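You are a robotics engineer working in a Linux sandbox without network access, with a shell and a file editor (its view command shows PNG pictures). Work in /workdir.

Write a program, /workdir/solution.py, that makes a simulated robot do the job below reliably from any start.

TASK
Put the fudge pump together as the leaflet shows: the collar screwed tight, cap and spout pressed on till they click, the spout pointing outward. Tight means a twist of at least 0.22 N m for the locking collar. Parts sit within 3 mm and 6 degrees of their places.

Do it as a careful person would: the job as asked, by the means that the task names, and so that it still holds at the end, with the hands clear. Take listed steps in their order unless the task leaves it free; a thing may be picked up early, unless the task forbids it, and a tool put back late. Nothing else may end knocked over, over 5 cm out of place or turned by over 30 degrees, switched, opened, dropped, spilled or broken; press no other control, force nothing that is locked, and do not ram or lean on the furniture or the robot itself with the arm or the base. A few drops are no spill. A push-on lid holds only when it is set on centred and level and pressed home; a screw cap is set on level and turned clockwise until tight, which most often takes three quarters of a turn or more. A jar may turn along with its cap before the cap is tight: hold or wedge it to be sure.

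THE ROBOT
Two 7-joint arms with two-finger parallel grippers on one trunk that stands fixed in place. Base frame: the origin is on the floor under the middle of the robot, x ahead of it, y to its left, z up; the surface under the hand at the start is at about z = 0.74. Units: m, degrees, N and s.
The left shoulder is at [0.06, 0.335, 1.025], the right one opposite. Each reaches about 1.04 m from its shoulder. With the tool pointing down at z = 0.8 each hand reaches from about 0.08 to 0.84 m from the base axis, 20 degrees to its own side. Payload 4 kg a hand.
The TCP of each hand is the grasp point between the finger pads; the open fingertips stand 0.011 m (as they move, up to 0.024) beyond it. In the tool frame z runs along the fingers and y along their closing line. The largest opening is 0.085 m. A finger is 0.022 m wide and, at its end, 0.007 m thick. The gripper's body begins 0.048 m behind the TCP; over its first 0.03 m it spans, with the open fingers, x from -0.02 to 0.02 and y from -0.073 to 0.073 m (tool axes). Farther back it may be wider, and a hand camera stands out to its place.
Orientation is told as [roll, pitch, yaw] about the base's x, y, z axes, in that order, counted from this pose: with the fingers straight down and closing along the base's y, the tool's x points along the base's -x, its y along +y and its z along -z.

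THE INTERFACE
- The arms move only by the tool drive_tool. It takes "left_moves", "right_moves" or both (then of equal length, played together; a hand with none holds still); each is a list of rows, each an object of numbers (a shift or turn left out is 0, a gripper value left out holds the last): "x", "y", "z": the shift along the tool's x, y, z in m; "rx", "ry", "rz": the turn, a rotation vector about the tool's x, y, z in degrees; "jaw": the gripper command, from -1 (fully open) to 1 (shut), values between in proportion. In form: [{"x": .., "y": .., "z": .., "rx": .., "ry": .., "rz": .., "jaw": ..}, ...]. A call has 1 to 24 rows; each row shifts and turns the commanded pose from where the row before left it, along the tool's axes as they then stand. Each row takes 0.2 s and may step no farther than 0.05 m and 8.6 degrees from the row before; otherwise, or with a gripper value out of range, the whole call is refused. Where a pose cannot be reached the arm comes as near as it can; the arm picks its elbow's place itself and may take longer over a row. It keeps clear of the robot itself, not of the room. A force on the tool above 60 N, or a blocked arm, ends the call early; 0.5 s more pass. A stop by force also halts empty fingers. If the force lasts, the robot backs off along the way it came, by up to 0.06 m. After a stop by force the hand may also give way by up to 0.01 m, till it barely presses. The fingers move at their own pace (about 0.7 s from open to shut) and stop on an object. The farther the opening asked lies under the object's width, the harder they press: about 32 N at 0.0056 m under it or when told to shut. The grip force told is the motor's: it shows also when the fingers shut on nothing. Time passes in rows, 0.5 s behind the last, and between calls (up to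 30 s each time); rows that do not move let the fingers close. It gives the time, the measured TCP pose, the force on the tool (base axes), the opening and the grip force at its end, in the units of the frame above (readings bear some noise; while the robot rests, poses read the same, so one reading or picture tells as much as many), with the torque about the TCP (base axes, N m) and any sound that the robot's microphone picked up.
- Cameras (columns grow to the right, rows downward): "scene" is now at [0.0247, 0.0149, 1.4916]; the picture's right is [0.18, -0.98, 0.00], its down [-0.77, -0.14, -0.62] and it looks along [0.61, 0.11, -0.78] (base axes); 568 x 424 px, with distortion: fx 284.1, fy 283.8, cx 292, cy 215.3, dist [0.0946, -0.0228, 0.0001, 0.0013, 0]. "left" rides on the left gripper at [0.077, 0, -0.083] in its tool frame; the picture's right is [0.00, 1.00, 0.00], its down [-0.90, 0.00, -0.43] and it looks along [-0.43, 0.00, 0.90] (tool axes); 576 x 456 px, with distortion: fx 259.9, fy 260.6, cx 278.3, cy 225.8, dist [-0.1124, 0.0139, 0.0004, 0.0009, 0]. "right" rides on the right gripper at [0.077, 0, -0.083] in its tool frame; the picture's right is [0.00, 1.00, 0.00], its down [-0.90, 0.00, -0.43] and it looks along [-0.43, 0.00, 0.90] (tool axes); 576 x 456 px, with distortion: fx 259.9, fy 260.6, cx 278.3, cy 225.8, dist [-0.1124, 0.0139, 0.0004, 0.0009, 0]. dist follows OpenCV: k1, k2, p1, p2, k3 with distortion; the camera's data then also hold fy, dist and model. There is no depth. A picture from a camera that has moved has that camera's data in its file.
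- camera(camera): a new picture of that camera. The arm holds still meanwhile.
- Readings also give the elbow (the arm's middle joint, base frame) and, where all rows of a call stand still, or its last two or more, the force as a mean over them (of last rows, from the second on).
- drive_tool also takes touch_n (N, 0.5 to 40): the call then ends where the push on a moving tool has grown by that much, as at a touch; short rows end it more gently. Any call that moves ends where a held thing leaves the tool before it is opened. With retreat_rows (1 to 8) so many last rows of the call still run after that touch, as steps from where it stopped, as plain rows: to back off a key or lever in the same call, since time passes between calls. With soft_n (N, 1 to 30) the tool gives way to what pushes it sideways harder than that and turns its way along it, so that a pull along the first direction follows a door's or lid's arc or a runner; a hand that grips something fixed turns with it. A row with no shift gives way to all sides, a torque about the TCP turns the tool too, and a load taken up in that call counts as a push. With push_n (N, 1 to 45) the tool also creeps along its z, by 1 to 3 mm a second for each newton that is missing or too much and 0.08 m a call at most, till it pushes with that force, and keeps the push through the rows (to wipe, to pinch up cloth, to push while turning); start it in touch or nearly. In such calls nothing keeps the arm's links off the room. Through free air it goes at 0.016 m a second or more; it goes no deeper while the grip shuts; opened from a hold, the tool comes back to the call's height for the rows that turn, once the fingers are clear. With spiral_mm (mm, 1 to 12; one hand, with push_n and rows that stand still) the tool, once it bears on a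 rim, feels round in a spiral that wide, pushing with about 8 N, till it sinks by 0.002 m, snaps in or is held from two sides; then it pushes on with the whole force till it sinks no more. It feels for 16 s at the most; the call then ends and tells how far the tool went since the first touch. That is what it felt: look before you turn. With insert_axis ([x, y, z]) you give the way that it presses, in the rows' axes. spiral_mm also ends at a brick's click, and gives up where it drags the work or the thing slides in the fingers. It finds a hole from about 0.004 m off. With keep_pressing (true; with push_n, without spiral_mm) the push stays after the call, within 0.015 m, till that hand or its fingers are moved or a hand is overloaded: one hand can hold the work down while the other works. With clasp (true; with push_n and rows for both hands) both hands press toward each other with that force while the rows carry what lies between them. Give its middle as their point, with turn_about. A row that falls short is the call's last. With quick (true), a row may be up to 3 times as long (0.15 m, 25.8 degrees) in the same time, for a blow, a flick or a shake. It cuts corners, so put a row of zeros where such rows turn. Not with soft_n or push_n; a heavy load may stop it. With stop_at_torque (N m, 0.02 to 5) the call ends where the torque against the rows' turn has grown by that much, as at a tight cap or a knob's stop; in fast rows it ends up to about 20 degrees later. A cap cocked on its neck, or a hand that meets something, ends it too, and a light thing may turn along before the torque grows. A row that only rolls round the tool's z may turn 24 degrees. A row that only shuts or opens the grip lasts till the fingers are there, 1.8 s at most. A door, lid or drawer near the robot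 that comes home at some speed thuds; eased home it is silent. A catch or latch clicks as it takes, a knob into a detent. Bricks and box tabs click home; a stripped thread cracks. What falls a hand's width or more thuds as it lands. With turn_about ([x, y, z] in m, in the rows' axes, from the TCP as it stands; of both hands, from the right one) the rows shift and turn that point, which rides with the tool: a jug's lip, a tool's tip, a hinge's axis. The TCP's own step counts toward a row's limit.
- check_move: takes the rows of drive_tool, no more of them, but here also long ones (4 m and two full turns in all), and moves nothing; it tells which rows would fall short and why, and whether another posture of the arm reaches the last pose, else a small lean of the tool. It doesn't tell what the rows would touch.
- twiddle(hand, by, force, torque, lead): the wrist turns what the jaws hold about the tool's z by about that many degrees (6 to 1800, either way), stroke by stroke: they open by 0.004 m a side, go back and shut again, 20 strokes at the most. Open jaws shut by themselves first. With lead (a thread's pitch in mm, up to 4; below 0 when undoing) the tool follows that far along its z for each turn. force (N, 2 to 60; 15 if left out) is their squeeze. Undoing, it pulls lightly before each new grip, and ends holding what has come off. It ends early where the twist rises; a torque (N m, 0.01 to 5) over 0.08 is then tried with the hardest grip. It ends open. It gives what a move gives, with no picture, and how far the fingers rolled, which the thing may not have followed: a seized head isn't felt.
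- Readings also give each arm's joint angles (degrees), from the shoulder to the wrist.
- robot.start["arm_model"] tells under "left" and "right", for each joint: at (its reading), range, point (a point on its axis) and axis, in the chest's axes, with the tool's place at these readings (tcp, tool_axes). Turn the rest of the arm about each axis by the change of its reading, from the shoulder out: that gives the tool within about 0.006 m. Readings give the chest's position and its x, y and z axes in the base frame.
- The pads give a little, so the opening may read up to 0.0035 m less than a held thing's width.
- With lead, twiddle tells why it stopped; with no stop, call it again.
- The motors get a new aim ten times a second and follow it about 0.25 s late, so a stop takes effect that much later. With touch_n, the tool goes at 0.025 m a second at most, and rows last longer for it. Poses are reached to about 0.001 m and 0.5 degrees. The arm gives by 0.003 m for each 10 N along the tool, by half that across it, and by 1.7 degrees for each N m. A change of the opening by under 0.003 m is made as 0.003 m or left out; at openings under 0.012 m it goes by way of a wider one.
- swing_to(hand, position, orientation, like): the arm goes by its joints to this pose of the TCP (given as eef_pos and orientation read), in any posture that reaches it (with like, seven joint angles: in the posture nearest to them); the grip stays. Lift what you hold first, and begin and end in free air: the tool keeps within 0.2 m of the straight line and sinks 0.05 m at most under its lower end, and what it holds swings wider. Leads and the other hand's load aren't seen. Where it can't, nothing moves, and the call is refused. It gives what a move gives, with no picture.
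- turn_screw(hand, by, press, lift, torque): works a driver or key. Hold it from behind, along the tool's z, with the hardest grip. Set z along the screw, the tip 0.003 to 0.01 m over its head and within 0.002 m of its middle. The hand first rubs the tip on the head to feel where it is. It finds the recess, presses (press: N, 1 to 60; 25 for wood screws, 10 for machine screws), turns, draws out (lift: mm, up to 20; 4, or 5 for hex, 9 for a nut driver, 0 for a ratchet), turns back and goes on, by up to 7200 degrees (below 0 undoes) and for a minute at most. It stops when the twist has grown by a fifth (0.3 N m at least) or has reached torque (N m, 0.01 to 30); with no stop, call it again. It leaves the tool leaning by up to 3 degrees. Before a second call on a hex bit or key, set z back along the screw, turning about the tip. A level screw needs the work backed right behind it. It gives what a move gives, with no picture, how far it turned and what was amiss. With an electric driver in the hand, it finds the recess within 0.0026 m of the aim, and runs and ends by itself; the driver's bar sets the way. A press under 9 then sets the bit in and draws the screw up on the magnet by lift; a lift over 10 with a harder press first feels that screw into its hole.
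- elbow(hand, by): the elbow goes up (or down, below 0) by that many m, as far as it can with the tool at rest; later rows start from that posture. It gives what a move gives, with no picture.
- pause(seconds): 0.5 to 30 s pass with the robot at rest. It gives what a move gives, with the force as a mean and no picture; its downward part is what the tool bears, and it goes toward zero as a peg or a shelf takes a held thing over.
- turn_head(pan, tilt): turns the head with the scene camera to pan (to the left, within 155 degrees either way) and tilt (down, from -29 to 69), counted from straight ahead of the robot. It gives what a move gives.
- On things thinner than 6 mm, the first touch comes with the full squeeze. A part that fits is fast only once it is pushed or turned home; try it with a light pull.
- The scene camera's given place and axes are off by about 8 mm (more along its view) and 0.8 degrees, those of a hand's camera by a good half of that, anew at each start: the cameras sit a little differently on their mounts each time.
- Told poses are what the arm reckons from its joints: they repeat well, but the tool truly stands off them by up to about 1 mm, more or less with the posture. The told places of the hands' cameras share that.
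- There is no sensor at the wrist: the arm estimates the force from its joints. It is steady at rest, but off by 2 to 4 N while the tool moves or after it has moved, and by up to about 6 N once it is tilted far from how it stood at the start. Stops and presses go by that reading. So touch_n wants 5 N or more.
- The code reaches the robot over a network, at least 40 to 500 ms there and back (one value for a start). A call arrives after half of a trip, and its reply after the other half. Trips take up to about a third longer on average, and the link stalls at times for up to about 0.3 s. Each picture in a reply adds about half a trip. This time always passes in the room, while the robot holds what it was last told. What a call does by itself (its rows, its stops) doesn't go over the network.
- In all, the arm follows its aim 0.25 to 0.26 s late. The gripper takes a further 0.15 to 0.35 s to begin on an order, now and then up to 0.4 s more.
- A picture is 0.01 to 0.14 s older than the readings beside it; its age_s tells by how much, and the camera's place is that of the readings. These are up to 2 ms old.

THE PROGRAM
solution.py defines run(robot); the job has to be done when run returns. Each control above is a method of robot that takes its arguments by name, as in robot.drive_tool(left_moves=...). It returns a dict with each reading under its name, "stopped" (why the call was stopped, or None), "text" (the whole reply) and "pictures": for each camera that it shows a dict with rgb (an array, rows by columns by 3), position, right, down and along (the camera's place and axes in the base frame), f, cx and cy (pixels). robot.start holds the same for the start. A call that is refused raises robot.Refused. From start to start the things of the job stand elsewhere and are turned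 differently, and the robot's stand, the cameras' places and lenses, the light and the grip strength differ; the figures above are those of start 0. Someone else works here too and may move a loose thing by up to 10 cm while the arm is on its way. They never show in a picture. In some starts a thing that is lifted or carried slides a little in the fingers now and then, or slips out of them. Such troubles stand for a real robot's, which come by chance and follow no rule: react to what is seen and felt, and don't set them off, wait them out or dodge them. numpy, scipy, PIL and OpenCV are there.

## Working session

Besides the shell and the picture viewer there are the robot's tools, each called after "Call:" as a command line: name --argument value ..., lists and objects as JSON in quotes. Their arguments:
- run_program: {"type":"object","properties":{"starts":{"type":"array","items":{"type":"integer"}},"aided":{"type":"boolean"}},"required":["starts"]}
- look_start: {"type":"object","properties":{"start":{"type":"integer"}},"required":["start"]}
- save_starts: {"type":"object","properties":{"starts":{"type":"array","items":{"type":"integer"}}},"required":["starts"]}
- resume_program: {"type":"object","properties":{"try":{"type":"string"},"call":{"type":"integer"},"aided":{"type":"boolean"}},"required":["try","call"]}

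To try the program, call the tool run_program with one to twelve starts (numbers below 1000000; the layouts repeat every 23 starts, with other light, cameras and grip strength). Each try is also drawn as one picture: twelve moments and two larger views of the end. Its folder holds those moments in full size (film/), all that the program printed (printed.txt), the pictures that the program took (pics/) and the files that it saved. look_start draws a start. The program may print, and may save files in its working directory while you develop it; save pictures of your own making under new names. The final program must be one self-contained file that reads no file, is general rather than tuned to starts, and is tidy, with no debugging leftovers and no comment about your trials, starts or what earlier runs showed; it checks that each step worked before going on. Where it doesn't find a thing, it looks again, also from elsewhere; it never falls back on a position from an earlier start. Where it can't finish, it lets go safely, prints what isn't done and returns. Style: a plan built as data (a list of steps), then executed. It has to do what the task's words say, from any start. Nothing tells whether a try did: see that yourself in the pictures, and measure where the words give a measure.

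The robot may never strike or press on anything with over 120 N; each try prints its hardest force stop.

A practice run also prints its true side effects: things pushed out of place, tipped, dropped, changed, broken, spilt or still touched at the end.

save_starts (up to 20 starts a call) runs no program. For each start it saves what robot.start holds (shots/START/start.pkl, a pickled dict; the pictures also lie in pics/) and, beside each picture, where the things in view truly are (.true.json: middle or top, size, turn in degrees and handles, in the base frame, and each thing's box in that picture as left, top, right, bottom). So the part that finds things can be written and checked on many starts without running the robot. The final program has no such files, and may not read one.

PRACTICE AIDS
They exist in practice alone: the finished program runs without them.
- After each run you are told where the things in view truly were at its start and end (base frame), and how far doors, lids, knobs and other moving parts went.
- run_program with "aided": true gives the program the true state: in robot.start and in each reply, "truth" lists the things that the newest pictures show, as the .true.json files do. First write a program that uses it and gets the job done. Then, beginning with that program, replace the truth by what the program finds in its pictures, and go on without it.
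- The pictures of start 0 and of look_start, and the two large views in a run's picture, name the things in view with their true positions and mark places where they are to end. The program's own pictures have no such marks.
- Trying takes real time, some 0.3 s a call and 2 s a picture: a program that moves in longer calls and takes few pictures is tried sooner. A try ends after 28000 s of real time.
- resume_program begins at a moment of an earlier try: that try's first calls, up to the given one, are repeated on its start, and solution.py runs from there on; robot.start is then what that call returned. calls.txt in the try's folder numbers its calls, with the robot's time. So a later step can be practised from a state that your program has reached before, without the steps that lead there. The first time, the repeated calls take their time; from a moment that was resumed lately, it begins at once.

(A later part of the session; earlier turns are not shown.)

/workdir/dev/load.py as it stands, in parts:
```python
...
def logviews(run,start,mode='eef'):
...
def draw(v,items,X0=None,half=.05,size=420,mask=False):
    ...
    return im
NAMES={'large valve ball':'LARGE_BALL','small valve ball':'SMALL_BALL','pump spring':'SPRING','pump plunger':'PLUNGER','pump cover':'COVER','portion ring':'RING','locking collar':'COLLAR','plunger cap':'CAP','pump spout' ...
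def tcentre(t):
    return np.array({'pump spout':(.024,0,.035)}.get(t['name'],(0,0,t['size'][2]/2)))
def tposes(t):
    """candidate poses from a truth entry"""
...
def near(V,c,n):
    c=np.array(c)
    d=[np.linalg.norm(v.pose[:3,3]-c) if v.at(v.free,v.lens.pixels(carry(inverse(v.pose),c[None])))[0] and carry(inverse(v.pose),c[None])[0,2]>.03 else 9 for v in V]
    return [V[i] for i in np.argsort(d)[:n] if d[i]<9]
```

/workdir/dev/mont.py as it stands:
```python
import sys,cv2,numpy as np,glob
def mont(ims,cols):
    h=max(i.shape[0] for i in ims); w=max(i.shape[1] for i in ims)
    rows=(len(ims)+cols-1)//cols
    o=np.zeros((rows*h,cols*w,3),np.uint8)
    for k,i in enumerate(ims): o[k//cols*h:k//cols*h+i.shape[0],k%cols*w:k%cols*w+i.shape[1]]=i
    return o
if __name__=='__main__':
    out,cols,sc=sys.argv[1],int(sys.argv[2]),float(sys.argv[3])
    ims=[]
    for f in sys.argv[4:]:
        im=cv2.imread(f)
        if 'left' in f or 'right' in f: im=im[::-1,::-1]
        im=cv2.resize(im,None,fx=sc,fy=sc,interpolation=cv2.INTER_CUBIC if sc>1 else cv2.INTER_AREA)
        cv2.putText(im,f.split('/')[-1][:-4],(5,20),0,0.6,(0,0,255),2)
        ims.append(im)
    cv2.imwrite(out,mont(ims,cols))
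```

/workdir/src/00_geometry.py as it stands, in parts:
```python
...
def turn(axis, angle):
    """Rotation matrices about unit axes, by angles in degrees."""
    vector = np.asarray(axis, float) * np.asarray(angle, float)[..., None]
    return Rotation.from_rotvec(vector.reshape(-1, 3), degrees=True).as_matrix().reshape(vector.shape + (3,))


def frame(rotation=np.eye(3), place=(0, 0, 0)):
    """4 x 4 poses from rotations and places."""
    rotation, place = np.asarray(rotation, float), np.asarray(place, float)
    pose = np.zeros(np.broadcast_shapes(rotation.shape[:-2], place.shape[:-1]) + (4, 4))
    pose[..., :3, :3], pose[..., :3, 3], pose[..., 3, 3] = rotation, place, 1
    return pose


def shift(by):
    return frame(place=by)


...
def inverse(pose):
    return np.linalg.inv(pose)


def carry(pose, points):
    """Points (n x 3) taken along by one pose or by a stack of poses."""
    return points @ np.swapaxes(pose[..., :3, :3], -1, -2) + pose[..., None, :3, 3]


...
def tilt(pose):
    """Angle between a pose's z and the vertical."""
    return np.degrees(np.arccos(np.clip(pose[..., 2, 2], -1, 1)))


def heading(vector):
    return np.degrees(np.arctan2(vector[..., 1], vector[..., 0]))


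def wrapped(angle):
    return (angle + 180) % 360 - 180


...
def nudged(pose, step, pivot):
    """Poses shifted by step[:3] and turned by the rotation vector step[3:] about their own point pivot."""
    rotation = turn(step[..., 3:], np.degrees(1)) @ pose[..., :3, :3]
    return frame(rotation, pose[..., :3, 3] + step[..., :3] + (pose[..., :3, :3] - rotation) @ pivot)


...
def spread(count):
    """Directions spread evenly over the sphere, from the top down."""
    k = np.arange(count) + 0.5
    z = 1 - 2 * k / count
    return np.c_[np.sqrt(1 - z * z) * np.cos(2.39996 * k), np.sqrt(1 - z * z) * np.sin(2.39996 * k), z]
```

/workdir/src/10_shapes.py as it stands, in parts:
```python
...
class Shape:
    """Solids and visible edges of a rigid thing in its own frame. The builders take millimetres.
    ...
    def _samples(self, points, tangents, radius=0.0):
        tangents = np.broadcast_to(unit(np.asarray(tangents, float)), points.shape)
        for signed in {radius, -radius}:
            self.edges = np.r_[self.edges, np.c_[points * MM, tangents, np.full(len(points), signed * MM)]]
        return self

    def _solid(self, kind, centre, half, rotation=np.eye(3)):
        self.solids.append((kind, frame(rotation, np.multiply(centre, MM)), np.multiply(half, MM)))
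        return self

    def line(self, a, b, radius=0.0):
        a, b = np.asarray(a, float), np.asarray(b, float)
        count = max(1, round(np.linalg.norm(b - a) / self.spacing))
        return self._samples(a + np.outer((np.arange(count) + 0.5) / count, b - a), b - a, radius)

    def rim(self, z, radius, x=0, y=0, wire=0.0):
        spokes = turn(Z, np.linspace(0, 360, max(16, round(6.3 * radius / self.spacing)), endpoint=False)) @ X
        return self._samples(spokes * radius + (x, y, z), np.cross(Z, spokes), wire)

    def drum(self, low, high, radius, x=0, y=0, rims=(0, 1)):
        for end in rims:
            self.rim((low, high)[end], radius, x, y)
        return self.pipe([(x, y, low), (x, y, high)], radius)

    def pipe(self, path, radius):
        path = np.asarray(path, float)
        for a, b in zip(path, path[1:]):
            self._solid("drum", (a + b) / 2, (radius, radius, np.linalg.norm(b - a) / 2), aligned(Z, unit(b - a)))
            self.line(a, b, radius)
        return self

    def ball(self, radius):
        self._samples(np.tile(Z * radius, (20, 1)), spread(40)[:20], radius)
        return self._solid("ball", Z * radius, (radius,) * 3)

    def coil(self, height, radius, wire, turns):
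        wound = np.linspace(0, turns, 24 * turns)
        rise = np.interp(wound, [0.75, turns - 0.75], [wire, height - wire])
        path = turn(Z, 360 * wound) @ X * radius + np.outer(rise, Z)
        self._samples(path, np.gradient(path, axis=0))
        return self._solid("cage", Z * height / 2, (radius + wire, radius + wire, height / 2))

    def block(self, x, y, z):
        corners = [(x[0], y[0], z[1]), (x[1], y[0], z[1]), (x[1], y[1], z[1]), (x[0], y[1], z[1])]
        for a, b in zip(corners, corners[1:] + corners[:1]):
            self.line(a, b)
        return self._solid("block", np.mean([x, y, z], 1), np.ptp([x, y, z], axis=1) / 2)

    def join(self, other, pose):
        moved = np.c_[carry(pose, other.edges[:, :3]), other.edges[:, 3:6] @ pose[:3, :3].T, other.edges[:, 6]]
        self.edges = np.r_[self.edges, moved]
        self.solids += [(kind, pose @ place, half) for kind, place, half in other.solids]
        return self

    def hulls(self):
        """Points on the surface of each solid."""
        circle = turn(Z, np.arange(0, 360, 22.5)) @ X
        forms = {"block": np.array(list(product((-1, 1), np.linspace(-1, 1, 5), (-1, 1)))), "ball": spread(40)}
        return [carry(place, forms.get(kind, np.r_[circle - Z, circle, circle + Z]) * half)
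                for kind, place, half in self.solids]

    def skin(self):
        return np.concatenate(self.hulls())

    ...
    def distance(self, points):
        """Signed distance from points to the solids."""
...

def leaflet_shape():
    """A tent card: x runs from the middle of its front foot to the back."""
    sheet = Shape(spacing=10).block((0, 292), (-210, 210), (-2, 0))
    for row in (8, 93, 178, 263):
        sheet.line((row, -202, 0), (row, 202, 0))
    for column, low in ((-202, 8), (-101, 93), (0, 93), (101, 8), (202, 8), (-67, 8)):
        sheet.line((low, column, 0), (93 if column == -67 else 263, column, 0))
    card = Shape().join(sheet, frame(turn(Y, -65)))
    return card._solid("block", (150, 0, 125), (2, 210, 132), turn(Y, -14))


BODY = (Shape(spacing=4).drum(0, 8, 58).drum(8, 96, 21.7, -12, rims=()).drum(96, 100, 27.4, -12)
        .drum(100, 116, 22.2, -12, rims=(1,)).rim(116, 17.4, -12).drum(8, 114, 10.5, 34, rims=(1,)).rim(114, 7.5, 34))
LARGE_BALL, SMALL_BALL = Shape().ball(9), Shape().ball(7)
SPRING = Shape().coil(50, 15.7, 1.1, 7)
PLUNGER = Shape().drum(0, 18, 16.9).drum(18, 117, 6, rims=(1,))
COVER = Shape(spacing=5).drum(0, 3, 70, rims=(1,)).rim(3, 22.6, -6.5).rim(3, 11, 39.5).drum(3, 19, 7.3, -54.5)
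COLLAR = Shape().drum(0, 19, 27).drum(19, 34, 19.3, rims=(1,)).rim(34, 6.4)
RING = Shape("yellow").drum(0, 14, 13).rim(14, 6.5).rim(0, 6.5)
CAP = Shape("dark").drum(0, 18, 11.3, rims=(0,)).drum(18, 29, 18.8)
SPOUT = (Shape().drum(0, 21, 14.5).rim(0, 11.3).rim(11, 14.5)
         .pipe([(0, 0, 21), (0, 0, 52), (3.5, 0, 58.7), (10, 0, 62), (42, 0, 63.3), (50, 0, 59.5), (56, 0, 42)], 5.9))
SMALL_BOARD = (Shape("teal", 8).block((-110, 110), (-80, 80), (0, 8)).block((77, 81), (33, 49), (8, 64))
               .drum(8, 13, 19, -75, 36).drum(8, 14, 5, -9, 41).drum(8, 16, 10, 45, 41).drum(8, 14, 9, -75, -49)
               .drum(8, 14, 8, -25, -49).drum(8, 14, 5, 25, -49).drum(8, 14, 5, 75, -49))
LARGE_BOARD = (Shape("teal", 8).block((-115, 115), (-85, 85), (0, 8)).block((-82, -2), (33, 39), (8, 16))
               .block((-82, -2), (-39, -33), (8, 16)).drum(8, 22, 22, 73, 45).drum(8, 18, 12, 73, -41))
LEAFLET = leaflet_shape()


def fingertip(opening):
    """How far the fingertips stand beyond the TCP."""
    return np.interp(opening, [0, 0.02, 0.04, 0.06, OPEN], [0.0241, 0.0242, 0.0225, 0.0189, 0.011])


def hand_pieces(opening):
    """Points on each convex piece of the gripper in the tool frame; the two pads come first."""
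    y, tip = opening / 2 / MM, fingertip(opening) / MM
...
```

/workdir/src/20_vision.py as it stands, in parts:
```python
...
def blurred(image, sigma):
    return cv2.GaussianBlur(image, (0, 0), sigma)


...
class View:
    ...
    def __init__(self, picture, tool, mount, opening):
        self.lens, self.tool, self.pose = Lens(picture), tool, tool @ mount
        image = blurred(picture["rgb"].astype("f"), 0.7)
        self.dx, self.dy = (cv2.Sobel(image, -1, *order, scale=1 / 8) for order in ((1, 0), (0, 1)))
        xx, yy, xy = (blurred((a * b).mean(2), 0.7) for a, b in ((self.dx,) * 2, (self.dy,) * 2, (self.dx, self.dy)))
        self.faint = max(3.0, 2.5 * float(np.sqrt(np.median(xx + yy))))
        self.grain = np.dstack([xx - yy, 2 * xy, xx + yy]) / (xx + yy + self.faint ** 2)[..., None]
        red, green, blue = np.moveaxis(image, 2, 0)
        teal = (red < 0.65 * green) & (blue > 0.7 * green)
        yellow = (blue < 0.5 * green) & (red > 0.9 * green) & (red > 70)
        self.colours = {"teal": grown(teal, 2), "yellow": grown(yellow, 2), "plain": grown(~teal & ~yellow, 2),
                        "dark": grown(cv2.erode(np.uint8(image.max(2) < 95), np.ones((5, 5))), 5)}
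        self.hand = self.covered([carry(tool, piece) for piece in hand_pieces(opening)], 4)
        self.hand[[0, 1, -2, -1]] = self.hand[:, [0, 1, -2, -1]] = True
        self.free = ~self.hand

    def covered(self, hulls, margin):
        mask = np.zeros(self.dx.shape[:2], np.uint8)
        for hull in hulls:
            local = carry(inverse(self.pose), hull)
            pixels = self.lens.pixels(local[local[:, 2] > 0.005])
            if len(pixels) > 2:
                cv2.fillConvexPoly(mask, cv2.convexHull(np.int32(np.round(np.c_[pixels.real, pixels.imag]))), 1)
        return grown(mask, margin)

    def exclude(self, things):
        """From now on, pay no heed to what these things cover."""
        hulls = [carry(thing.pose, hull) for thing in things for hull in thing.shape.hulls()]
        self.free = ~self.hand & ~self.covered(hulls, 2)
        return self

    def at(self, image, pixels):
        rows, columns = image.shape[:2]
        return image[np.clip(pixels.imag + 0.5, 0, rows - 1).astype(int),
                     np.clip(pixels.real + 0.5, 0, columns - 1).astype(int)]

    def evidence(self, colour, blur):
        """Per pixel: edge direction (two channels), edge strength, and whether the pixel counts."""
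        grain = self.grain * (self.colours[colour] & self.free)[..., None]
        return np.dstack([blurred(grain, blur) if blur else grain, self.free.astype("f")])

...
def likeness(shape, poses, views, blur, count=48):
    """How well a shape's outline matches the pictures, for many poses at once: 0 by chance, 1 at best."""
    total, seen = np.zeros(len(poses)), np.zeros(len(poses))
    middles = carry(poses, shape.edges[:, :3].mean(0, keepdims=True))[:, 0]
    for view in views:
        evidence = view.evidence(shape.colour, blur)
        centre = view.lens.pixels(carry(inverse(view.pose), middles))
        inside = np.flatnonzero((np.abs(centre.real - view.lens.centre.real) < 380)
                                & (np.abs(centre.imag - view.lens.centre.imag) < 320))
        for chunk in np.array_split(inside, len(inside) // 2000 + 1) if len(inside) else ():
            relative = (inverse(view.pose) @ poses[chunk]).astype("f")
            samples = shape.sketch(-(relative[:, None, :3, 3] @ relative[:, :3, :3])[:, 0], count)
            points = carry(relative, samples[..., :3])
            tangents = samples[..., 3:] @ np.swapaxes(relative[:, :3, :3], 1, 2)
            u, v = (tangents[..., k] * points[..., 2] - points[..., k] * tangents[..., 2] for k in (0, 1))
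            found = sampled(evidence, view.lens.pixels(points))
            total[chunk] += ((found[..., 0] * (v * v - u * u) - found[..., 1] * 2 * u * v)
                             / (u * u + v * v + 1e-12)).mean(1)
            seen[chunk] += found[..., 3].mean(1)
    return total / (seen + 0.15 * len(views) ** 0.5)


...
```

```bash
cd /workdir; python - <<'E'
s=open('src/10_shapes.py').read()
a=s.index('def leaflet_shape'); b=s.index('def fingertip')
s=s[:a]+'''def leaflet_shape():
    """A tent card: x runs from the middle of its front foot to the back."""
    sheet = Shape(spacing=10).block((0, 300), (-210, 210), (-2, 0)).line((99, -202, 0), (99, 202, 0))
    for column, low, high in ((-202, 8, 290), (-101, 99, 290), (-51, 8, 99), (0, 99, 290), (101, 8, 290), (202, 8, 290)):
        sheet.line((low, column, 0), (high, column, 0))
    return Shape().join(sheet, frame(turn(Y, -62)))._solid("block", (167, 0, 132), (2, 210, 135), turn(Y, -11))


def board_shape(length, width, ribs, studs):
    board = Shape("teal", 8).block((-length / 2, length / 2), (-width / 2, width / 2), (0, 8))
    for x, y, height in ribs:
        board.block(x, y, (8, height))
    for x, y, radius, height in studs:
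        board.drum(8, height, radius, x, y, rims=(1,))
    return board


BODY = (Shape(spacing=4).drum(0, 8, 58).drum(8, 96, 21.7, -12, rims=()).drum(96, 100, 27.4, -12)
        .drum(100, 116, 22.2, -12, rims=(1,)).rim(116, 17.4, -12).drum(8, 114, 10.5, 34, rims=(1,)).rim(114, 7.5, 34))
LARGE_BALL, SMALL_BALL = Shape().ball(9), Shape().ball(7)
SPRING = Shape().coil(50, 15.7, 1.1, 7)
PLUNGER = Shape().drum(0, 18, 16.9).drum(18, 116.5, 5.8, rims=(1,))
COVER = Shape(spacing=5).drum(0, 3, 70, rims=(1,)).rim(3, 22.6, -6.5).rim(3, 11, 39.5).drum(3, 19, 7.3, -54.5)
COLLAR = Shape().drum(0, 19.5, 26.6).drum(19.5, 34, 19.5, rims=(1,)).rim(34, 6.7)
RING = Shape("yellow").drum(0, 14, 13).rim(14, 6.5).rim(0, 6.5)
CAP = Shape("dark").drum(0, 17.5, 11.3, rims=(0,)).drum(17.5, 28.5, 18.6)
SPOUT = (Shape().drum(0, 21, 14.5).rim(0, 11.3).rim(11, 14.5)
         .pipe([(0, 0, 21), (0, 0, 52), (3.5, 0, 58.7), (10, 0, 62), (42, 0, 63.3), (50, 0, 59.5), (56, 0, 42)], 5.9))
SMALL_BOARD = board_shape(220, 160, [((78, 82), (34, 50), 64)],
                          [(-76, 38, 18, 13), (-8, 42, 4, 15), (46, 42, 9.5, 17), (-72, -48, 9, 14.5),
                           (-24, -48, 7.5, 14.5), (26, -49, 4, 15), (76, -49, 4, 15)])
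LARGE_BOARD = board_shape(230, 170, [((-81, -3), (32, 40), 16), ((-81, -3), (-40, -32), 16)],
                          [(75, 43, 22, 22), (75, -43, 10, 20)])
LEAFLET = leaflet_shape()


'''+s[b:]
open('src/10_shapes.py','w').write(s)
E
cat > src/25_search.py <<'E'
# ---------------------------------------------------------------- finding things

@dataclass(eq=False)
class Thing:
    """A thing on the table, how to search for it, and where it was last seen."""
    name: str
    shape: Shape
    anchor: tuple            # its most telling point, in mm
    tilts: tuple = (0,)      # how it may rest, as turns about its x
    rolls: int = 1           # headings to try about its own axis
    grid: float = 3.0        # search step in mm
    pose: np.ndarray = None

    @property
    def pivot(self):
        return np.multiply(self.anchor, MM)

    def rests(self):
        """Poses in which it may rest with its anchor over the origin."""
        rotations = []
        for angle in self.tilts:
            if angle == 0:
                rotations += list(turn(Z, np.arange(self.rolls) * 360 / self.rolls))
            elif angle < 20 and angle > 0:
                rotations += [turn(turn(Z, way) @ X, angle) @ turn(Z, roll * 360 / self.rolls)
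                              for way in range(0, 360, 60) for roll in range(self.rolls)]
            else:
                ways = max(self.rolls, int(np.ptp(self.shape.skin()[:, 2]) / MM / 3) + 4)
                rotations += list(turn(Z, np.arange(ways) * 360 / ways) @ turn(X, angle))
        rotations = np.array(rotations)
        places = -rotations @ self.pivot
        places[:, 2] = -(rotations @ self.shape.skin().T)[:, 2].min(1)
        return frame(rotations, places)


def busyness(thing, points, views):
    """How full of edges the pictures are around points, in the quieter half of the views that show them."""
    levels = np.full((len(views), len(points)), np.nan)
    for level, view in zip(levels, views):
        pixels = view.lens.pixels(carry(inverse(view.pose), points))
        found = view.at(view.evidence(thing.shape.colour, 2 * thing.grid), pixels)
        level[:] = np.where(found[:, 3] > 0, found[:, 2], np.nan)
    levels, counts = np.sort(levels, 0), np.isfinite(levels).sum(0)
    return np.nan_to_num(levels[np.maximum(counts - 1, 0) // 3, np.arange(len(points))])


def distinct(poses, scores, pivot, count, apart):
    """The best poses, no two of them alike."""
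    order = np.argsort(-scores)[:4000]
    marks = carry(poses[order], pivot + np.array([[0, 0, 0], [0, 0, 0.02], [0.01, 0, 0]])).reshape(len(order), -1)
    chosen, left = [], np.ones(len(order), bool)
    while left.any() and len(chosen) < count:
        chosen.append(np.argmax(left))
        left &= np.linalg.norm(marks[:, :6] - marks[chosen[-1], :6], axis=1) > apart
    return poses[order[chosen]]


def climbed(thing, poses, views, sigmas, blurs, count=48, cloud=80):
    """Each pose moved uphill in likeness by ever finer random steps, and its likeness there."""
    random, sigmas = np.random.default_rng(0), np.r_[np.multiply(sigmas[:3], MM), np.radians(sigmas[3:])]
    for scale, blur in zip(np.geomspace(1, 0.2, len(blurs)), blurs):
        steps = random.normal(size=(cloud // 2, 6)) * sigmas * scale
        steps = np.r_[steps, -steps]
        scores = likeness(thing.shape, nudged(poses[:, None], steps, thing.pivot).reshape(-1, 4, 4), views, blur, count)
        elite = np.argsort(-scores.reshape(len(poses), -1), 1)[:, :cloud // 10]
        poses = nudged(poses, steps[elite].mean(1), thing.pivot)
    return poses, likeness(thing.shape, poses, views, blurs[-1], 2 * count)


def searched(thing, views, area, floor):
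    """The likeliest pose of a thing resting in the area (low and high corner), and its likeness."""
    places = np.stack(np.meshgrid(*[np.arange(a, b, thing.grid * MM) for a, b in zip(*area)]), -1).reshape(-1, 2)
    places, rests = np.c_[places, floor(places)], thing.rests()
    heights = carry(rests, thing.pivot[None])[:, 0, 2]
    poses = []
    for height in np.unique(heights.round(2)):
        busy = busyness(thing, places + height * Z, views)
        these = rests[heights.round(2) == height]
        seeds = np.argsort(-busy)[:min(6000, 120000 // len(these))]
        poses.append((shift(places[seeds[busy[seeds] > 0.03]])[:, None] @ these).reshape(-1, 4, 4))
    poses = np.concatenate(poses)
    if not len(poses):
        return None, 0.0
    blur = 0.7 * thing.grid
    poses = distinct(poses, likeness(thing.shape, poses, views, blur, 32), thing.pivot, 16, 3 * thing.grid * MM)
    swing = np.degrees(thing.grid * MM / np.linalg.norm(thing.shape.skin() - thing.pivot, axis=1).max())
    sigmas = np.array([thing.grid * 0.8] * 3 + [swing * 1.2] * 3)
    poses, scores = climbed(thing, poses, views, sigmas, np.repeat([blur, blur, 1.4, 1.0], 3))
    return poses[np.argmax(scores)], scores.max(), poses, scores
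E
python - <<'E'
s=open('/workdir/src/20_vision.py').read()
s=s.replace('''        self.free = ~self.hand

''','''        self.free, self.maps = ~self.hand, {}

''').replace('''        self.free = ~self.hand & ~self.covered(hulls, 2)
''','''        self.free, self.maps = ~self.hand & ~self.covered(hulls, 2), {}
''').replace('''        grain = self.grain * (self.colours[colour] & self.free)[..., None]
        return np.dstack([blurred(grain, blur) if blur else grain, self.free.astype("f")])''','''        if (colour, blur) not in self.maps:
            grain = blurred(self.grain * (self.colours[colour] & self.free)[..., None], blur)
            self.maps = {(colour, blur): np.dstack([grain, self.free.astype("f")])}
        return self.maps[colour, blur]''')
open('/workdir/src/20_vision.py','w').write(s)
E
cat > dev/s1.py <<'E'
exec(open('/workdir/dev/load.py').read())
def things():
    return [Thing('fudge pump leaflet',LEAFLET,(20,0,40),rolls=120,grid=6),Thing('small drying board',SMALL_BOARD,(110,80,8),rolls=90,grid=6),Thing('large drying board',LARGE_BOARD,(115,85,8),rolls=90,grid=6),
    Thing('pump body',BODY,(-12,0,116),rolls=24,grid=5),Thing('pump cover',COVER,(-54.5,0,12),(0,9),rolls=36,grid=5),
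    Thing('portion ring',RING,(0,0,7),(0,30,90)),Thing('portion ring',RING,(0,0,7),(0,30,90)),Thing('plunger cap',CAP,(0,0,23),(0,70,180)),Thing('locking collar',COLLAR,(0,0,25),(0,),grid=4),
    Thing('pump plunger',PLUNGER,(0,0,9),(0,96)),Thing('pump spring',SPRING,(0,0,25),(0,90),rolls=3),Thing('pump spout',SPOUT,(0,0,10),(100,-100),rolls=45),Thing('large valve ball',LARGE_BALL,(0,0,9),grid=2.5),Thing('small valve ball',SMALL_BALL,(0,0,7),grid=2.5)]
for st in map(int,sys.argv[1:]):
    V,M=logviews(f'017_start{st}',st); T={}
    for v in V:
        for t in v.truth: T[t['name'],tuple(t['centre']) if 'ring' in t['name'] and 'spring' not in t['name'] else 0]=t
    known=[]; boards=[]
    def floor(p):
        z=np.full(len(p),TABLE)
        for b in boards: z[b.shape.distance(carry(inverse(b.pose),np.c_[p,z*0+TABLE+.004]))<0]=TABLE+BOARD
        return z
    out=[]
    for th in things():
        t0=time.time()
        for v in V: v.exclude([k for k in known if k not in boards])
        p,s,P,S=searched(th,V,((.33,-.55),(.95,.62)),floor); th.pose=p; known.append(th)
        if 'board' in th.name: boards.append(th)
        ts=[t for k,t in T.items() if k[0]==th.name]
        def cen(p,t): return carry(p,(tcentre(t) if 'leaf' not in th.name else np.array([.0965,0,.133]))[None])[...,0,:]
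        if not ts: print(th.name,'no truth'); continue
        t=min(ts,key=lambda t:np.linalg.norm(cen(p,t)-t['centre']))
        far=np.linalg.norm(cen(P,t)-cen(p,t),axis=1)>.02
        print(st,f'{th.name:20s}',(cen(p,t)-t['centre'])*1000,'tilt',round(float(tilt(p))),t['tilt'],'yaw',round(float(wrapped(heading(p[:3,0])-t['yaw']))),'s %.2f next %.2f'%(s,S[far].max() if far.any() else 0),'%.1fs'%(time.time()-t0),flush=True)
E
OMP_NUM_THREADS=1 python dev/s1.py 3
```

```text
3 fudge pump leaflet   [1.15 0.54 2.1 ] tilt 1 0 yaw 90 s 0.55 next 0.46 0.9s
3 small drying board   [ 0.22 -0.25 -0.54] tilt 1 0 yaw 0 s 0.50 next 0.18 1.6s
3 large drying board   [ 1.41  0.64 -1.64] tilt 1 0 yaw -1 s 0.51 next 0.21 1.5s
3 pump body            [ 0.78  0.01 -0.77] tilt 1 0 yaw 0 s 0.59 next 0.00 1.6s
3 pump cover           [ 0.74 -0.15 -0.48] tilt 8 9 yaw 0 s 0.66 next 0.30 3.6s
3 portion ring         [1.15 0.44 0.52] tilt 8 0 yaw 92 s 0.62 next 0.58 0.5s
3 portion ring         [ 0.6   0.11 -0.16] tilt 6 0 yaw 129 s 0.58 next 0.00 0.4s
3 plunger cap          [ 0.68 -0.04  0.4 ] tilt 1 0 yaw -20 s 0.70 next 0.31 1.1s
3 locking collar       [ 0.91 -0.13 -0.89] tilt 3 0 yaw 70 s 0.61 next 0.26 0.5s
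3 pump plunger         [ 0.98 -0.22 -1.15] tilt 0 0 yaw -145 s 0.53 next 0.31 1.5s
3 pump spring          [ 443.1  -472.46  -10.19] tilt 80 0 yaw 85 s 0.27 next 0.27 1.3s
3 pump spout           [-0.03 -0.37 -0.59] tilt 101 101 yaw 2 s 0.38 next 0.22 1.4s
3 large valve ball     [ -19.7  -171.64  -15.25] tilt 17 0 yaw 69 s 0.60 next 0.54 0.5s
3 small valve ball     [-117.43  -58.2    13.64] tilt 25 0 yaw 15 s 0.60 next 0.50 0.5s
```

```bash
cd /workdir; cat >> dev/s1.py <<'E'
        if np.linalg.norm(cen(p,t)-t['centre'])>.005 and 'leaf' not in th.name:
            for v in near(V,cen(p,t),3): ims.append(draw(v,[(th.shape,p)],cen(p,t),.05,300,True))
            for v in near(V,t['centre'],3): ims.append(draw(v,[],t['centre'],.05,300,True))
            ims+=[np.zeros((300,300,3),np.uint8)]*(-len(ims)%6)
            print('   true score',climbed(th,tposes(t)[:1],V,[1,1,1,2,2,20],[1.4,1,1])[1])
if ims: cv2.imwrite('/workdir/pics/a.png',mont(ims[:30],6))
E
sed -i 's/^for st in map/ims=[]\nfor st in map/' dev/s1.py; export OMP_NUM_THREADS=1; python dev/s1.py 3 5 | grep -A1 -e ball -e spring
```

```text
3 pump spring          [ 443.1  -472.46  -10.19] tilt 80 0 yaw 85 s 0.27 next 0.27 1.3s
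   true score [0.25]
--
3 large valve ball     [ -19.7  -171.64  -15.25] tilt 17 0 yaw 69 s 0.60 next 0.54 0.5s
   true score [0.44]
3 small valve ball     [-117.43  -58.2    13.64] tilt 25 0 yaw 15 s 0.60 next 0.50 0.5s
   true score [0.25]
--
5 pump spring          [227.95  15.13  -7.14] tilt 79 0 yaw 144 s 0.36 next 0.32 1.3s
   true score [0.27]
--
5 large valve ball     [ 65.59 119.05  -4.7 ] tilt 17 0 yaw 11 s 0.47 next 0.37 0.5s
   true score [0.33]
5 small valve ball     [252.72 497.51  -2.49] tilt 20 0 yaw 18 s 0.42 next 0.36 0.5s
   true score [0.17]
```

View /workdir/pics/a.png

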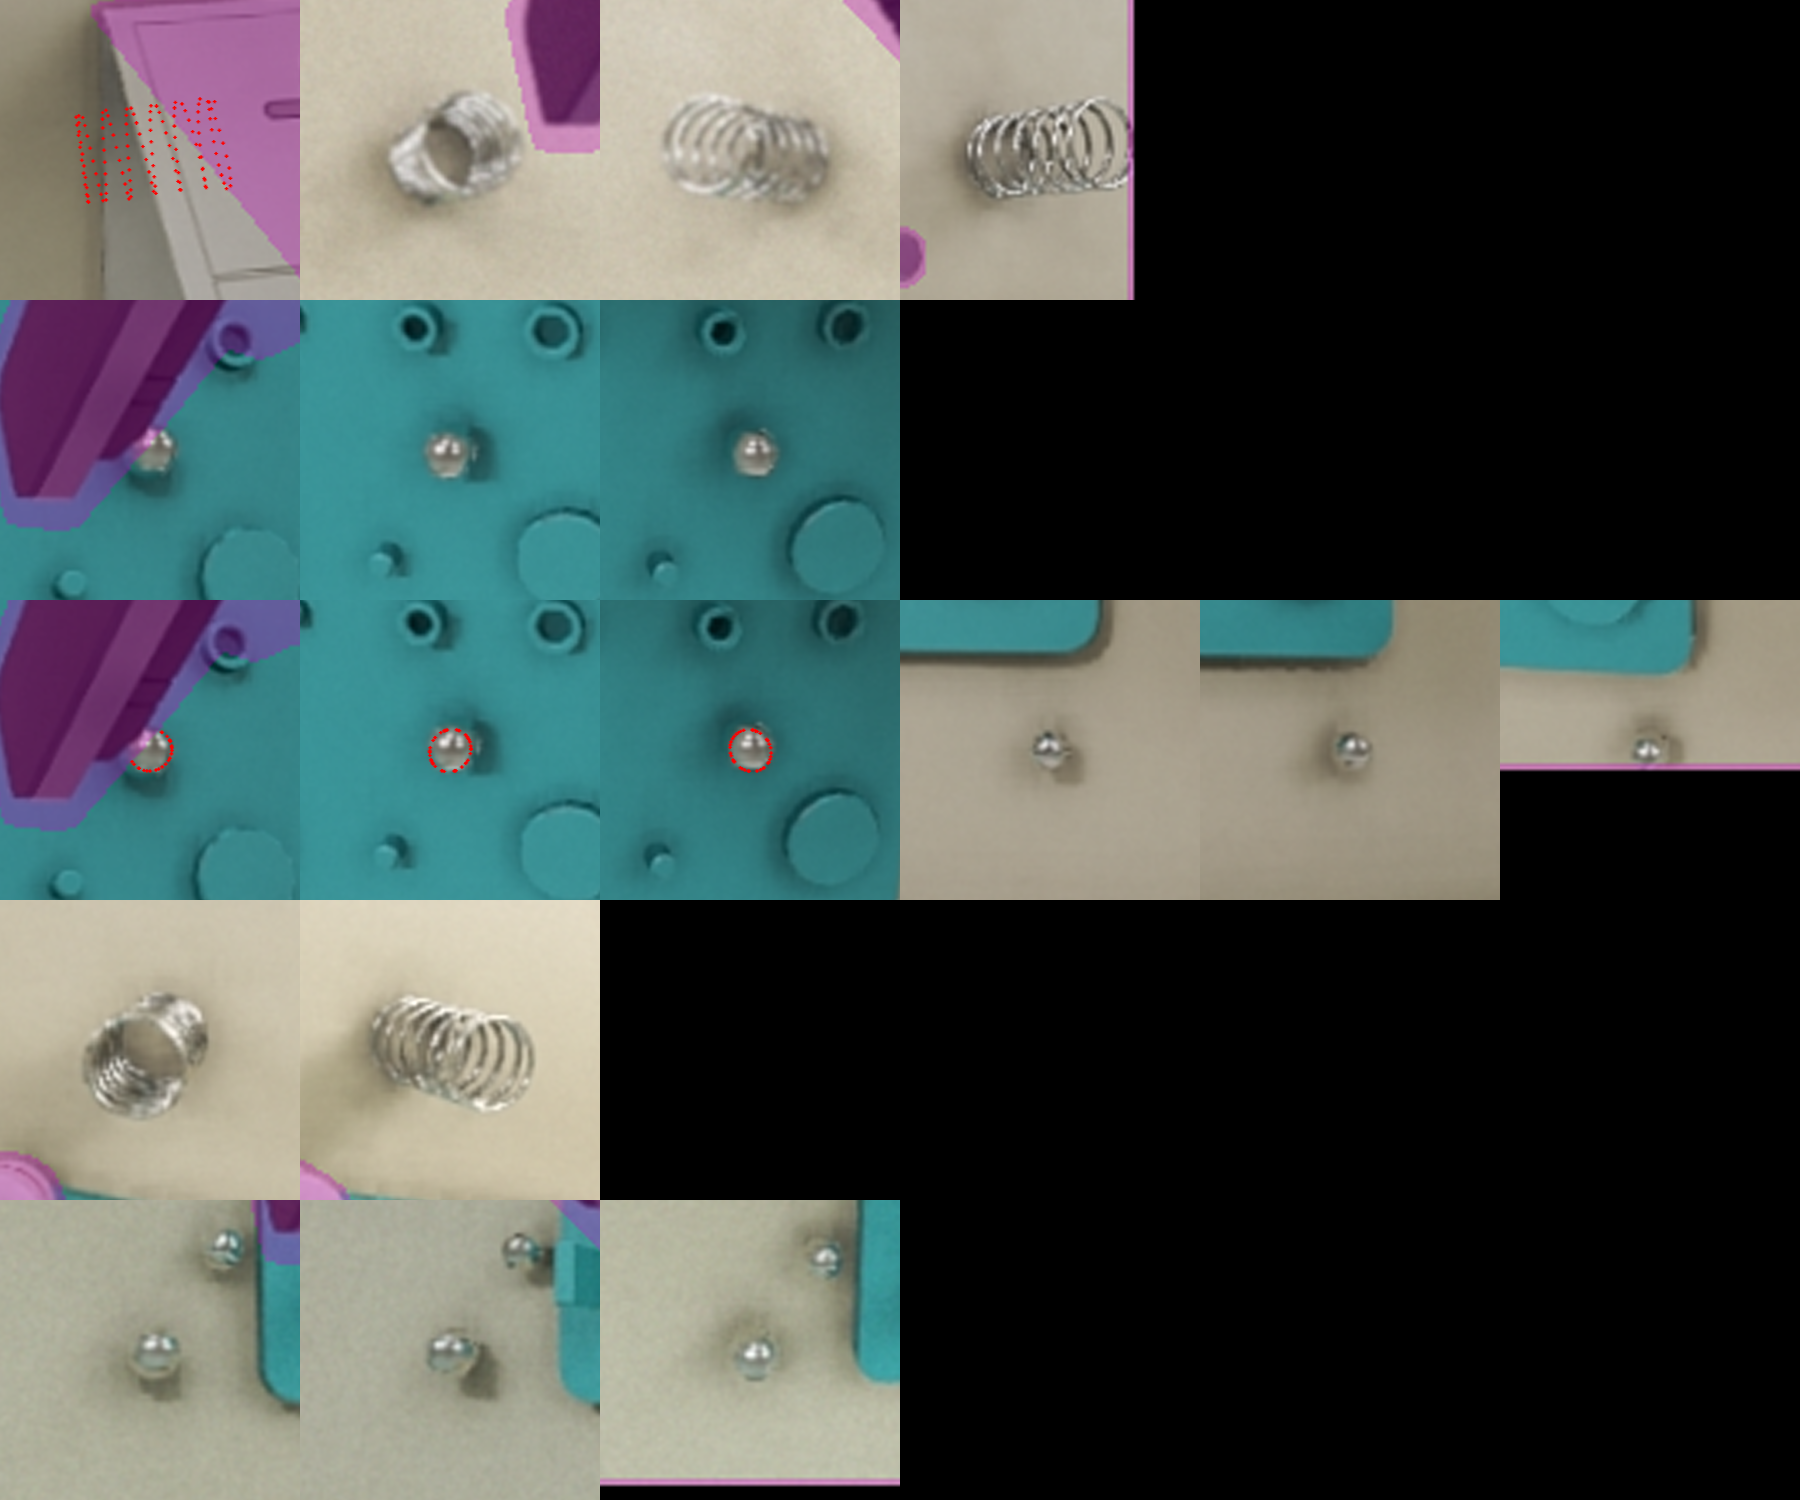

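```bash
cd /workdir; python - <<'E'
s=open('/workdir/src/10_shapes.py').read()
s=s.replace('''        self._samples(np.tile(Z * radius, (20, 1)), spread(40)[:20], radius)
''','''        """A mirror ball: its outline, and that of the lamps' glint in its upper half."""
        self._samples(np.tile(Z * radius, (20, 1)), spread(40)[:20], radius)
        self._samples(np.tile(Z * radius * 1.4, (10, 1)), spread(20)[:10], radius * 0.4)
''')
s=s.replace('''        forms = {"block": np.array(list(product((-1, 1), np.linspace(-1, 1, 5), (-1, 1)))), "ball": spread(40)}''','''        forms = {"block": np.array(list(product(np.linspace(-1, 1, 7), repeat=3))), "ball": spread(40)}''')
s=s.replace("LARGE_BALL, SMALL_BALL = Shape().ball(9), Shape().ball(7)","BALL = Shape().ball(8)")
open('/workdir/src/10_shapes.py','w').write(s)
s=open('/workdir/src/20_vision.py').read()
s=s.replace("return total / (seen + 0.15 * len(views) ** 0.5)","return total / (seen + 0.25 * len(views) ** 0.5)")
s=s.replace("pixels = self.lens.pixels(local[local[:, 2] > 0.005])","pixels = self.lens.pixels(local[3 * local[:, 2] > np.abs(local[:, :2]).max(1)])")
open('/workdir/src/20_vision.py','w').write(s)
s=open('/workdir/src/25_search.py').read()
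s=s.replace("    return np.nan_to_num(levels[np.maximum(counts - 1, 0) // 3, np.arange(len(points))])","    return np.where(counts >= min(2, len(views)), levels[np.maximum(counts - 1, 0) // 3, np.arange(len(points))], 0)")
open('/workdir/src/25_search.py','w').write(s)
E
sed -i "s/LARGE_BALL,(0,0,9)/BALL,(0,0,8)/; s/SMALL_BALL,(0,0,7)/BALL,(0,0,8)/; s/'large valve ball'/'ball'/; s/'small valve ball'/'ball'/; s/if k\[0\]==th.name/if k[0].endswith(th.name)/" dev/s1.py; sed -i "s/'LARGE_BALL'/'BALL'/; s/'SMALL_BALL'/'BALL'/" dev/load.py
cat > dev/par.sh <<'E'
#!/bin/bash
# par.sh script args... : runs the script on halves of the args in two processes
export OMP_NUM_THREADS=1; s=$1; shift; A=("$@"); n=${#A[@]}; h=$(( (n+1)/2 ))
PIC=a python $s ${A[@]:0:$h} > /tmp/par1.txt 2>&1 &
PIC=b python $s ${A[@]:$h} > /tmp/par2.txt 2>&1; wait; cat /tmp/par1.txt /tmp/par2.txt
E
chmod +x dev/par.sh; sed -i "s#'/workdir/pics/a.png'#'/workdir/pics/'+__import__('os').environ.get('PIC','a')+'.png'#" dev/s1.py
dev/par.sh dev/s1.py 0 2 3 4 5 6 7 8 9 10 11 12 > /tmp/o.txt; grep -B1 'true score' /tmp/o.txt | grep -v '^--'; cat > dev/sumr.py <<'E'
import re,sys,collections,numpy as np
D=collections.defaultdict(list)
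for l in open('/tmp/o.txt'):
    m=re.match(r'(\d+) (.{20}) \[(.*)\] tilt (\d+) (\d+) yaw (\S+) s (\S+) next (\S+) (\S+)s',l)
    if m: D[m[2]].append([*map(float,m[3].split()),abs(int(m[4])-int(m[5])),abs(int(m[6])),float(m[7]),float(m[8]),float(m[9])])
np.set_printoptions(precision=2,suppress=True,linewidth=200)
for k,v in D.items():
    v=np.array(v); g=np.linalg.norm(v[:,:3],axis=1)<(5 if 'leaf' not in k else 15); w=v[g]
    print(k,f'{g.sum()}/{len(v)}','mean',w[:,:3].mean(0),'sd',w[:,:3].std(0),'tilt',w[:,3].max(),'yaw',w[:,4].max(),'smin %.2f margin %.2f t %.1f'%(w[:,5].min(),(w[:,5]-w[:,6]).min(),w[:,7].mean()))
E
python dev/sumr.py
```

```text
0 pump spring          [  -0.67 -319.7    -6.31] tilt 104 0 yaw -29 s 0.22 next 0.22 1.3s
   true score [0.12]
0 pump spout           [1.59 5.3  1.77] tilt 98 101 yaw 112 s 0.23 next 0.22 1.6s
   true score [0.06]
0 ball                 [113.82 168.97   5.96] tilt 15 0 yaw 160 s 0.33 next 0.27 0.5s
   true score [0.2]
0 ball                 [112.8  144.99   9.08] tilt 9 0 yaw 155 s 0.28 next 0.27 0.5s
   true score [0.2]
2 pump spring          [ 0.32 -4.9   5.35] tilt 10 0 yaw 60 s 0.26 next 0.20 1.3s
   true score [0.21]
2 ball                 [ 141.96 -105.49   -4.1 ] tilt 54 0 yaw 17 s 0.32 next 0.32 0.5s
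   true score [0.22]
3 pump spring          [-0.05  4.86  2.11] tilt 11 0 yaw 136 s 0.25 next 0.25 1.3s
   true score [0.23]
3 ball                 [ -18.91 -171.8   -14.68] tilt 27 0 yaw 90 s 0.45 next 0.42 0.4s
   true score [0.37]
4 pump spout           [ 5.26  3.33 -3.78] tilt 96 103 yaw 5 s 0.29 next 0.19 1.2s
   true score [0.01]
4 ball                 [ 53.14 125.96  -5.25] tilt 35 0 yaw 133 s 0.33 next 0.29 0.5s
   true score [0.23]
4 ball                 [101.91 -74.42 -15.56] tilt 47 0 yaw -150 s 0.29 next 0.28 0.5s
   true score [0.28]
5 pump spring          [  -6.39 -574.36  -10.45] tilt 103 0 yaw -8 s 0.30 next 0.00 1.5s
   true score [0.24]
5 ball                 [ 66.97 119.63  -5.74] tilt 58 0 yaw -24 s 0.35 next 0.30 0.5s
   true score [0.25]
6 large drying board   [  -7.05 -513.91   -6.34] tilt 3 0 yaw -9 s 0.18 next 0.14 1.6s
   true score [0.39]
6 locking collar       [-244.55  209.08    3.79] tilt 11 0 yaw -15 s 0.26 next 0.23 0.5s
   true score [0.3]
6 pump plunger         [   9.79 -279.7   -54.64] tilt 95 0 yaw 155 s 0.24 next 0.23 1.5s
   true score [0.21]
6 pump spring          [ -26.73 -336.82   -1.1 ] tilt 81 0 yaw 13 s 0.27 next 0.17 1.5s
   true score [0.15]
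6 ball                 [282.59 220.35  -0.16] tilt 15 0 yaw -20 s 0.36 next 0.31 0.5s
   true score [0.31]
7 large drying board   [  -4.47 -468.5    -5.96] tilt 3 0 yaw 172 s 0.29 next 0.23 1.8s
   true score [0.39]
7 locking collar       [-228.    318.92  -17.37] tilt 12 10 yaw 149 s 0.28 next 0.24 0.5s
   true score [0.13]
7 pump plunger         [  96.63 -556.67  -48.18] tilt 93 0 yaw -146 s 0.22 next 0.22 1.5s
   true score [0.3]
7 ball                 [-183.5    65.3   -13.91] tilt 28 160 yaw 126 s 0.43 next 0.33 0.5s
   true score [0.3]
7 ball                 [166.03 147.67   4.43] tilt 43 160 yaw 136 s 0.33 next 0.32 0.5s
   true score [0.3]
8 small drying board   [-45.93 500.57   2.23] tilt 2 0 yaw -20 s 0.22 next 0.12 1.4s
   true score [0.37]
8 locking collar       [ 92.24 -70.95  12.22] tilt 19 0 yaw -116 s 0.24 next 0.24 0.4s
   true score [0.]
8 pump spring          [172.61 230.6   -9.05] tilt 81 0 yaw 135 s 0.28 next 0.27 1.2s
   true score [0.24]
8 pump spout           [10.98 21.11 15.13] tilt 90 91 yaw 171 s 0.22 next 0.20 1.3s
   true score [0.15]
8 ball                 [  -2.28 -495.01   -4.07] tilt 55 0 yaw 105 s 0.23 next 0.21 0.4s
   true score [0.17]
8 ball                 [   6.79 -492.71   -4.82] tilt 52 0 yaw 130 s 0.34 next 0.21 0.4s
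   true score [0.17]
9 pump spring          [277.46  45.04  -6.  ] tilt 77 0 yaw 119 s 0.28 next 0.27 1.3s
   true score [0.19]
9 ball                 [-116.47 -317.83   -0.59] tilt 39 0 yaw 157 s 0.30 next 0.28 0.4s
   true score [0.19]
10 ball                 [-49.48   2.59 -10.  ] tilt 25 0 yaw -61 s 0.35 next 0.34 0.5s
   true score [0.21]
11 ball                 [  7.99 444.05  -1.33] tilt 42 0 yaw 175 s 0.29 next 0.29 0.6s
   true score [0.17]
11 ball                 [-12.35 476.6   -2.19] tilt 53 0 yaw -130 s 0.29 next 0.28 0.6s
   true score [0.17]
12 pump spring          [-48.87 251.42  -2.1 ] tilt 98 0 yaw 7 s 0.26 next 0.26 1.5s
   true score [0.24]
12 ball                 [-78.11 135.01  -3.44] tilt 6 0 yaw 123 s 0.34 next 0.30 0.5s
   true score [0.2]
12 ball                 [ 3.53  1.69 -5.86] tilt 35 0 yaw 148 s 0.30 next 0.27 0.5s
   true score [0.2]
fudge pump leaflet   8/12 mean [0.79 0.41 1.7 ] sd [0.92 0.38 1.22] tilt 1.0 yaw 91.0 smin 0.40 margin 0.01 t 0.9
small drying board   11/12 mean [ 0.14  0.23 -1.03] sd [0.56 0.57 1.06] tilt 1.0 yaw 180.0 smin 0.23 margin 0.07 t 1.5
large drying board   10/12 mean [ 0.89  0.72 -1.86] sd [0.82 0.47 0.61] tilt 1.0 yaw 2.0 smin 0.32 margin 0.11 t 1.4
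pump body            12/12 mean [ 0.83  0.03 -0.89] sd [1.11 0.6  0.82] tilt 3.0 yaw 14.0 smin 0.47 margin 0.32 t 1.4
pump cover           12/12 mean [ 0.53  0.07 -0.45] sd [0.69 0.53 0.44] tilt 1.0 yaw 1.0 smin 0.53 margin 0.32 t 3.5
portion ring         24/24 mean [0.65 0.42 0.09] sd [0.44 0.6  0.76] tilt 10.0 yaw 178.0 smin 0.49 margin 0.00 t 0.5
plunger cap          12/12 mean [ 0.72  0.43 -0.33] sd [0.59 0.44 0.82] tilt 7.0 yaw 178.0 smin 0.52 margin 0.02 t 0.7
locking collar       9/12 mean [ 0.52  0.12 -0.73] sd [0.67 0.57 0.82] tilt 10.0 yaw 179.0 smin 0.33 margin 0.09 t 0.4
pump plunger         10/12 mean [ 0.38 -0.17 -0.69] sd [0.64 1.06 1.35] tilt 3.0 yaw 177.0 smin 0.38 margin 0.14 t 1.4
pump spring          4/12 mean [0.53 0.51 0.3 ] sd [0.77 0.9  1.85] tilt 7.0 yaw 97.0 smin 0.22 margin 0.01 t 1.4
pump spout           9/12 mean [0.79 0.28 0.18] sd [1.3  0.91 1.02] tilt 2.0 yaw 3.0 smin 0.34 margin 0.10 t 1.4
ball                 6/24 mean [-0.34 -0.33  3.29] sd [0.71 0.59 0.64] tilt 67.0 yaw 143.0 smin 0.28 margin 0.00 t 0.5
```

```bash
cd /workdir; grep leaf /tmp/o.txt; python - <<'E'
s=open('/workdir/dev/s1.py').read()
s=s.replace("for v in near(V,cen(p,t),3): ims","for v in sorted(V,key=lambda v:-likeness(th.shape,p[None],[v],1.)[0])[:2]: ims").replace("near(V,t['centre'],3)","near(V,t['centre'],1)").replace("(-len(ims)%6)","(-len(ims)%3)").replace(".05,300,True",".05,200,True").replace("np.zeros((300,300,3)","np.zeros((200,200,3)").replace("ims[:30],6","ims[:54],9")
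open('/workdir/dev/s1.py','w').write(s)
E
dev/par.sh dev/s1.py 0 2 4 5 9 10 11 12 > /dev/null
```

```text
0 fudge pump leaflet   [-167.61    6.17    0.68] tilt 8 0 yaw -91 s 0.44 next 0.44 1.0s
2 fudge pump leaflet   [-0.01  0.27  3.36] tilt 1 0 yaw 90 s 0.40 next 0.34 0.9s
3 fudge pump leaflet   [1.29 0.44 1.79] tilt 0 0 yaw 90 s 0.47 next 0.40 0.8s
4 fudge pump leaflet   [-0.13  0.31  1.4 ] tilt 1 0 yaw 90 s 0.46 next 0.39 0.9s
5 fudge pump leaflet   [-0.45  0.87  2.62] tilt 1 0 yaw 90 s 0.47 next 0.44 1.0s
6 fudge pump leaflet   [-184.14   -8.87  -17.36] tilt 1 0 yaw -89 s 0.44 next 0.44 1.1s
7 fudge pump leaflet   [-177.79   13.27    1.08] tilt 4 0 yaw -90 s 0.35 next 0.34 0.9s
8 fudge pump leaflet   [-181.08  -24.93    1.76] tilt 4 0 yaw -90 s 0.33 next 0.31 0.9s
9 fudge pump leaflet   [ 1.63  0.23 -0.33] tilt 0 0 yaw 91 s 0.49 next 0.48 0.8s
10 fudge pump leaflet   [0.34 0.14 3.16] tilt 1 0 yaw 90 s 0.46 next 0.33 0.9s
11 fudge pump leaflet   [1.39 1.13 1.18] tilt 0 0 yaw 90 s 0.43 next 0.28 0.9s
12 fudge pump leaflet   [ 2.29 -0.11  0.39] tilt 1 0 yaw 90 s 0.43 next 0.31 1.1s
```

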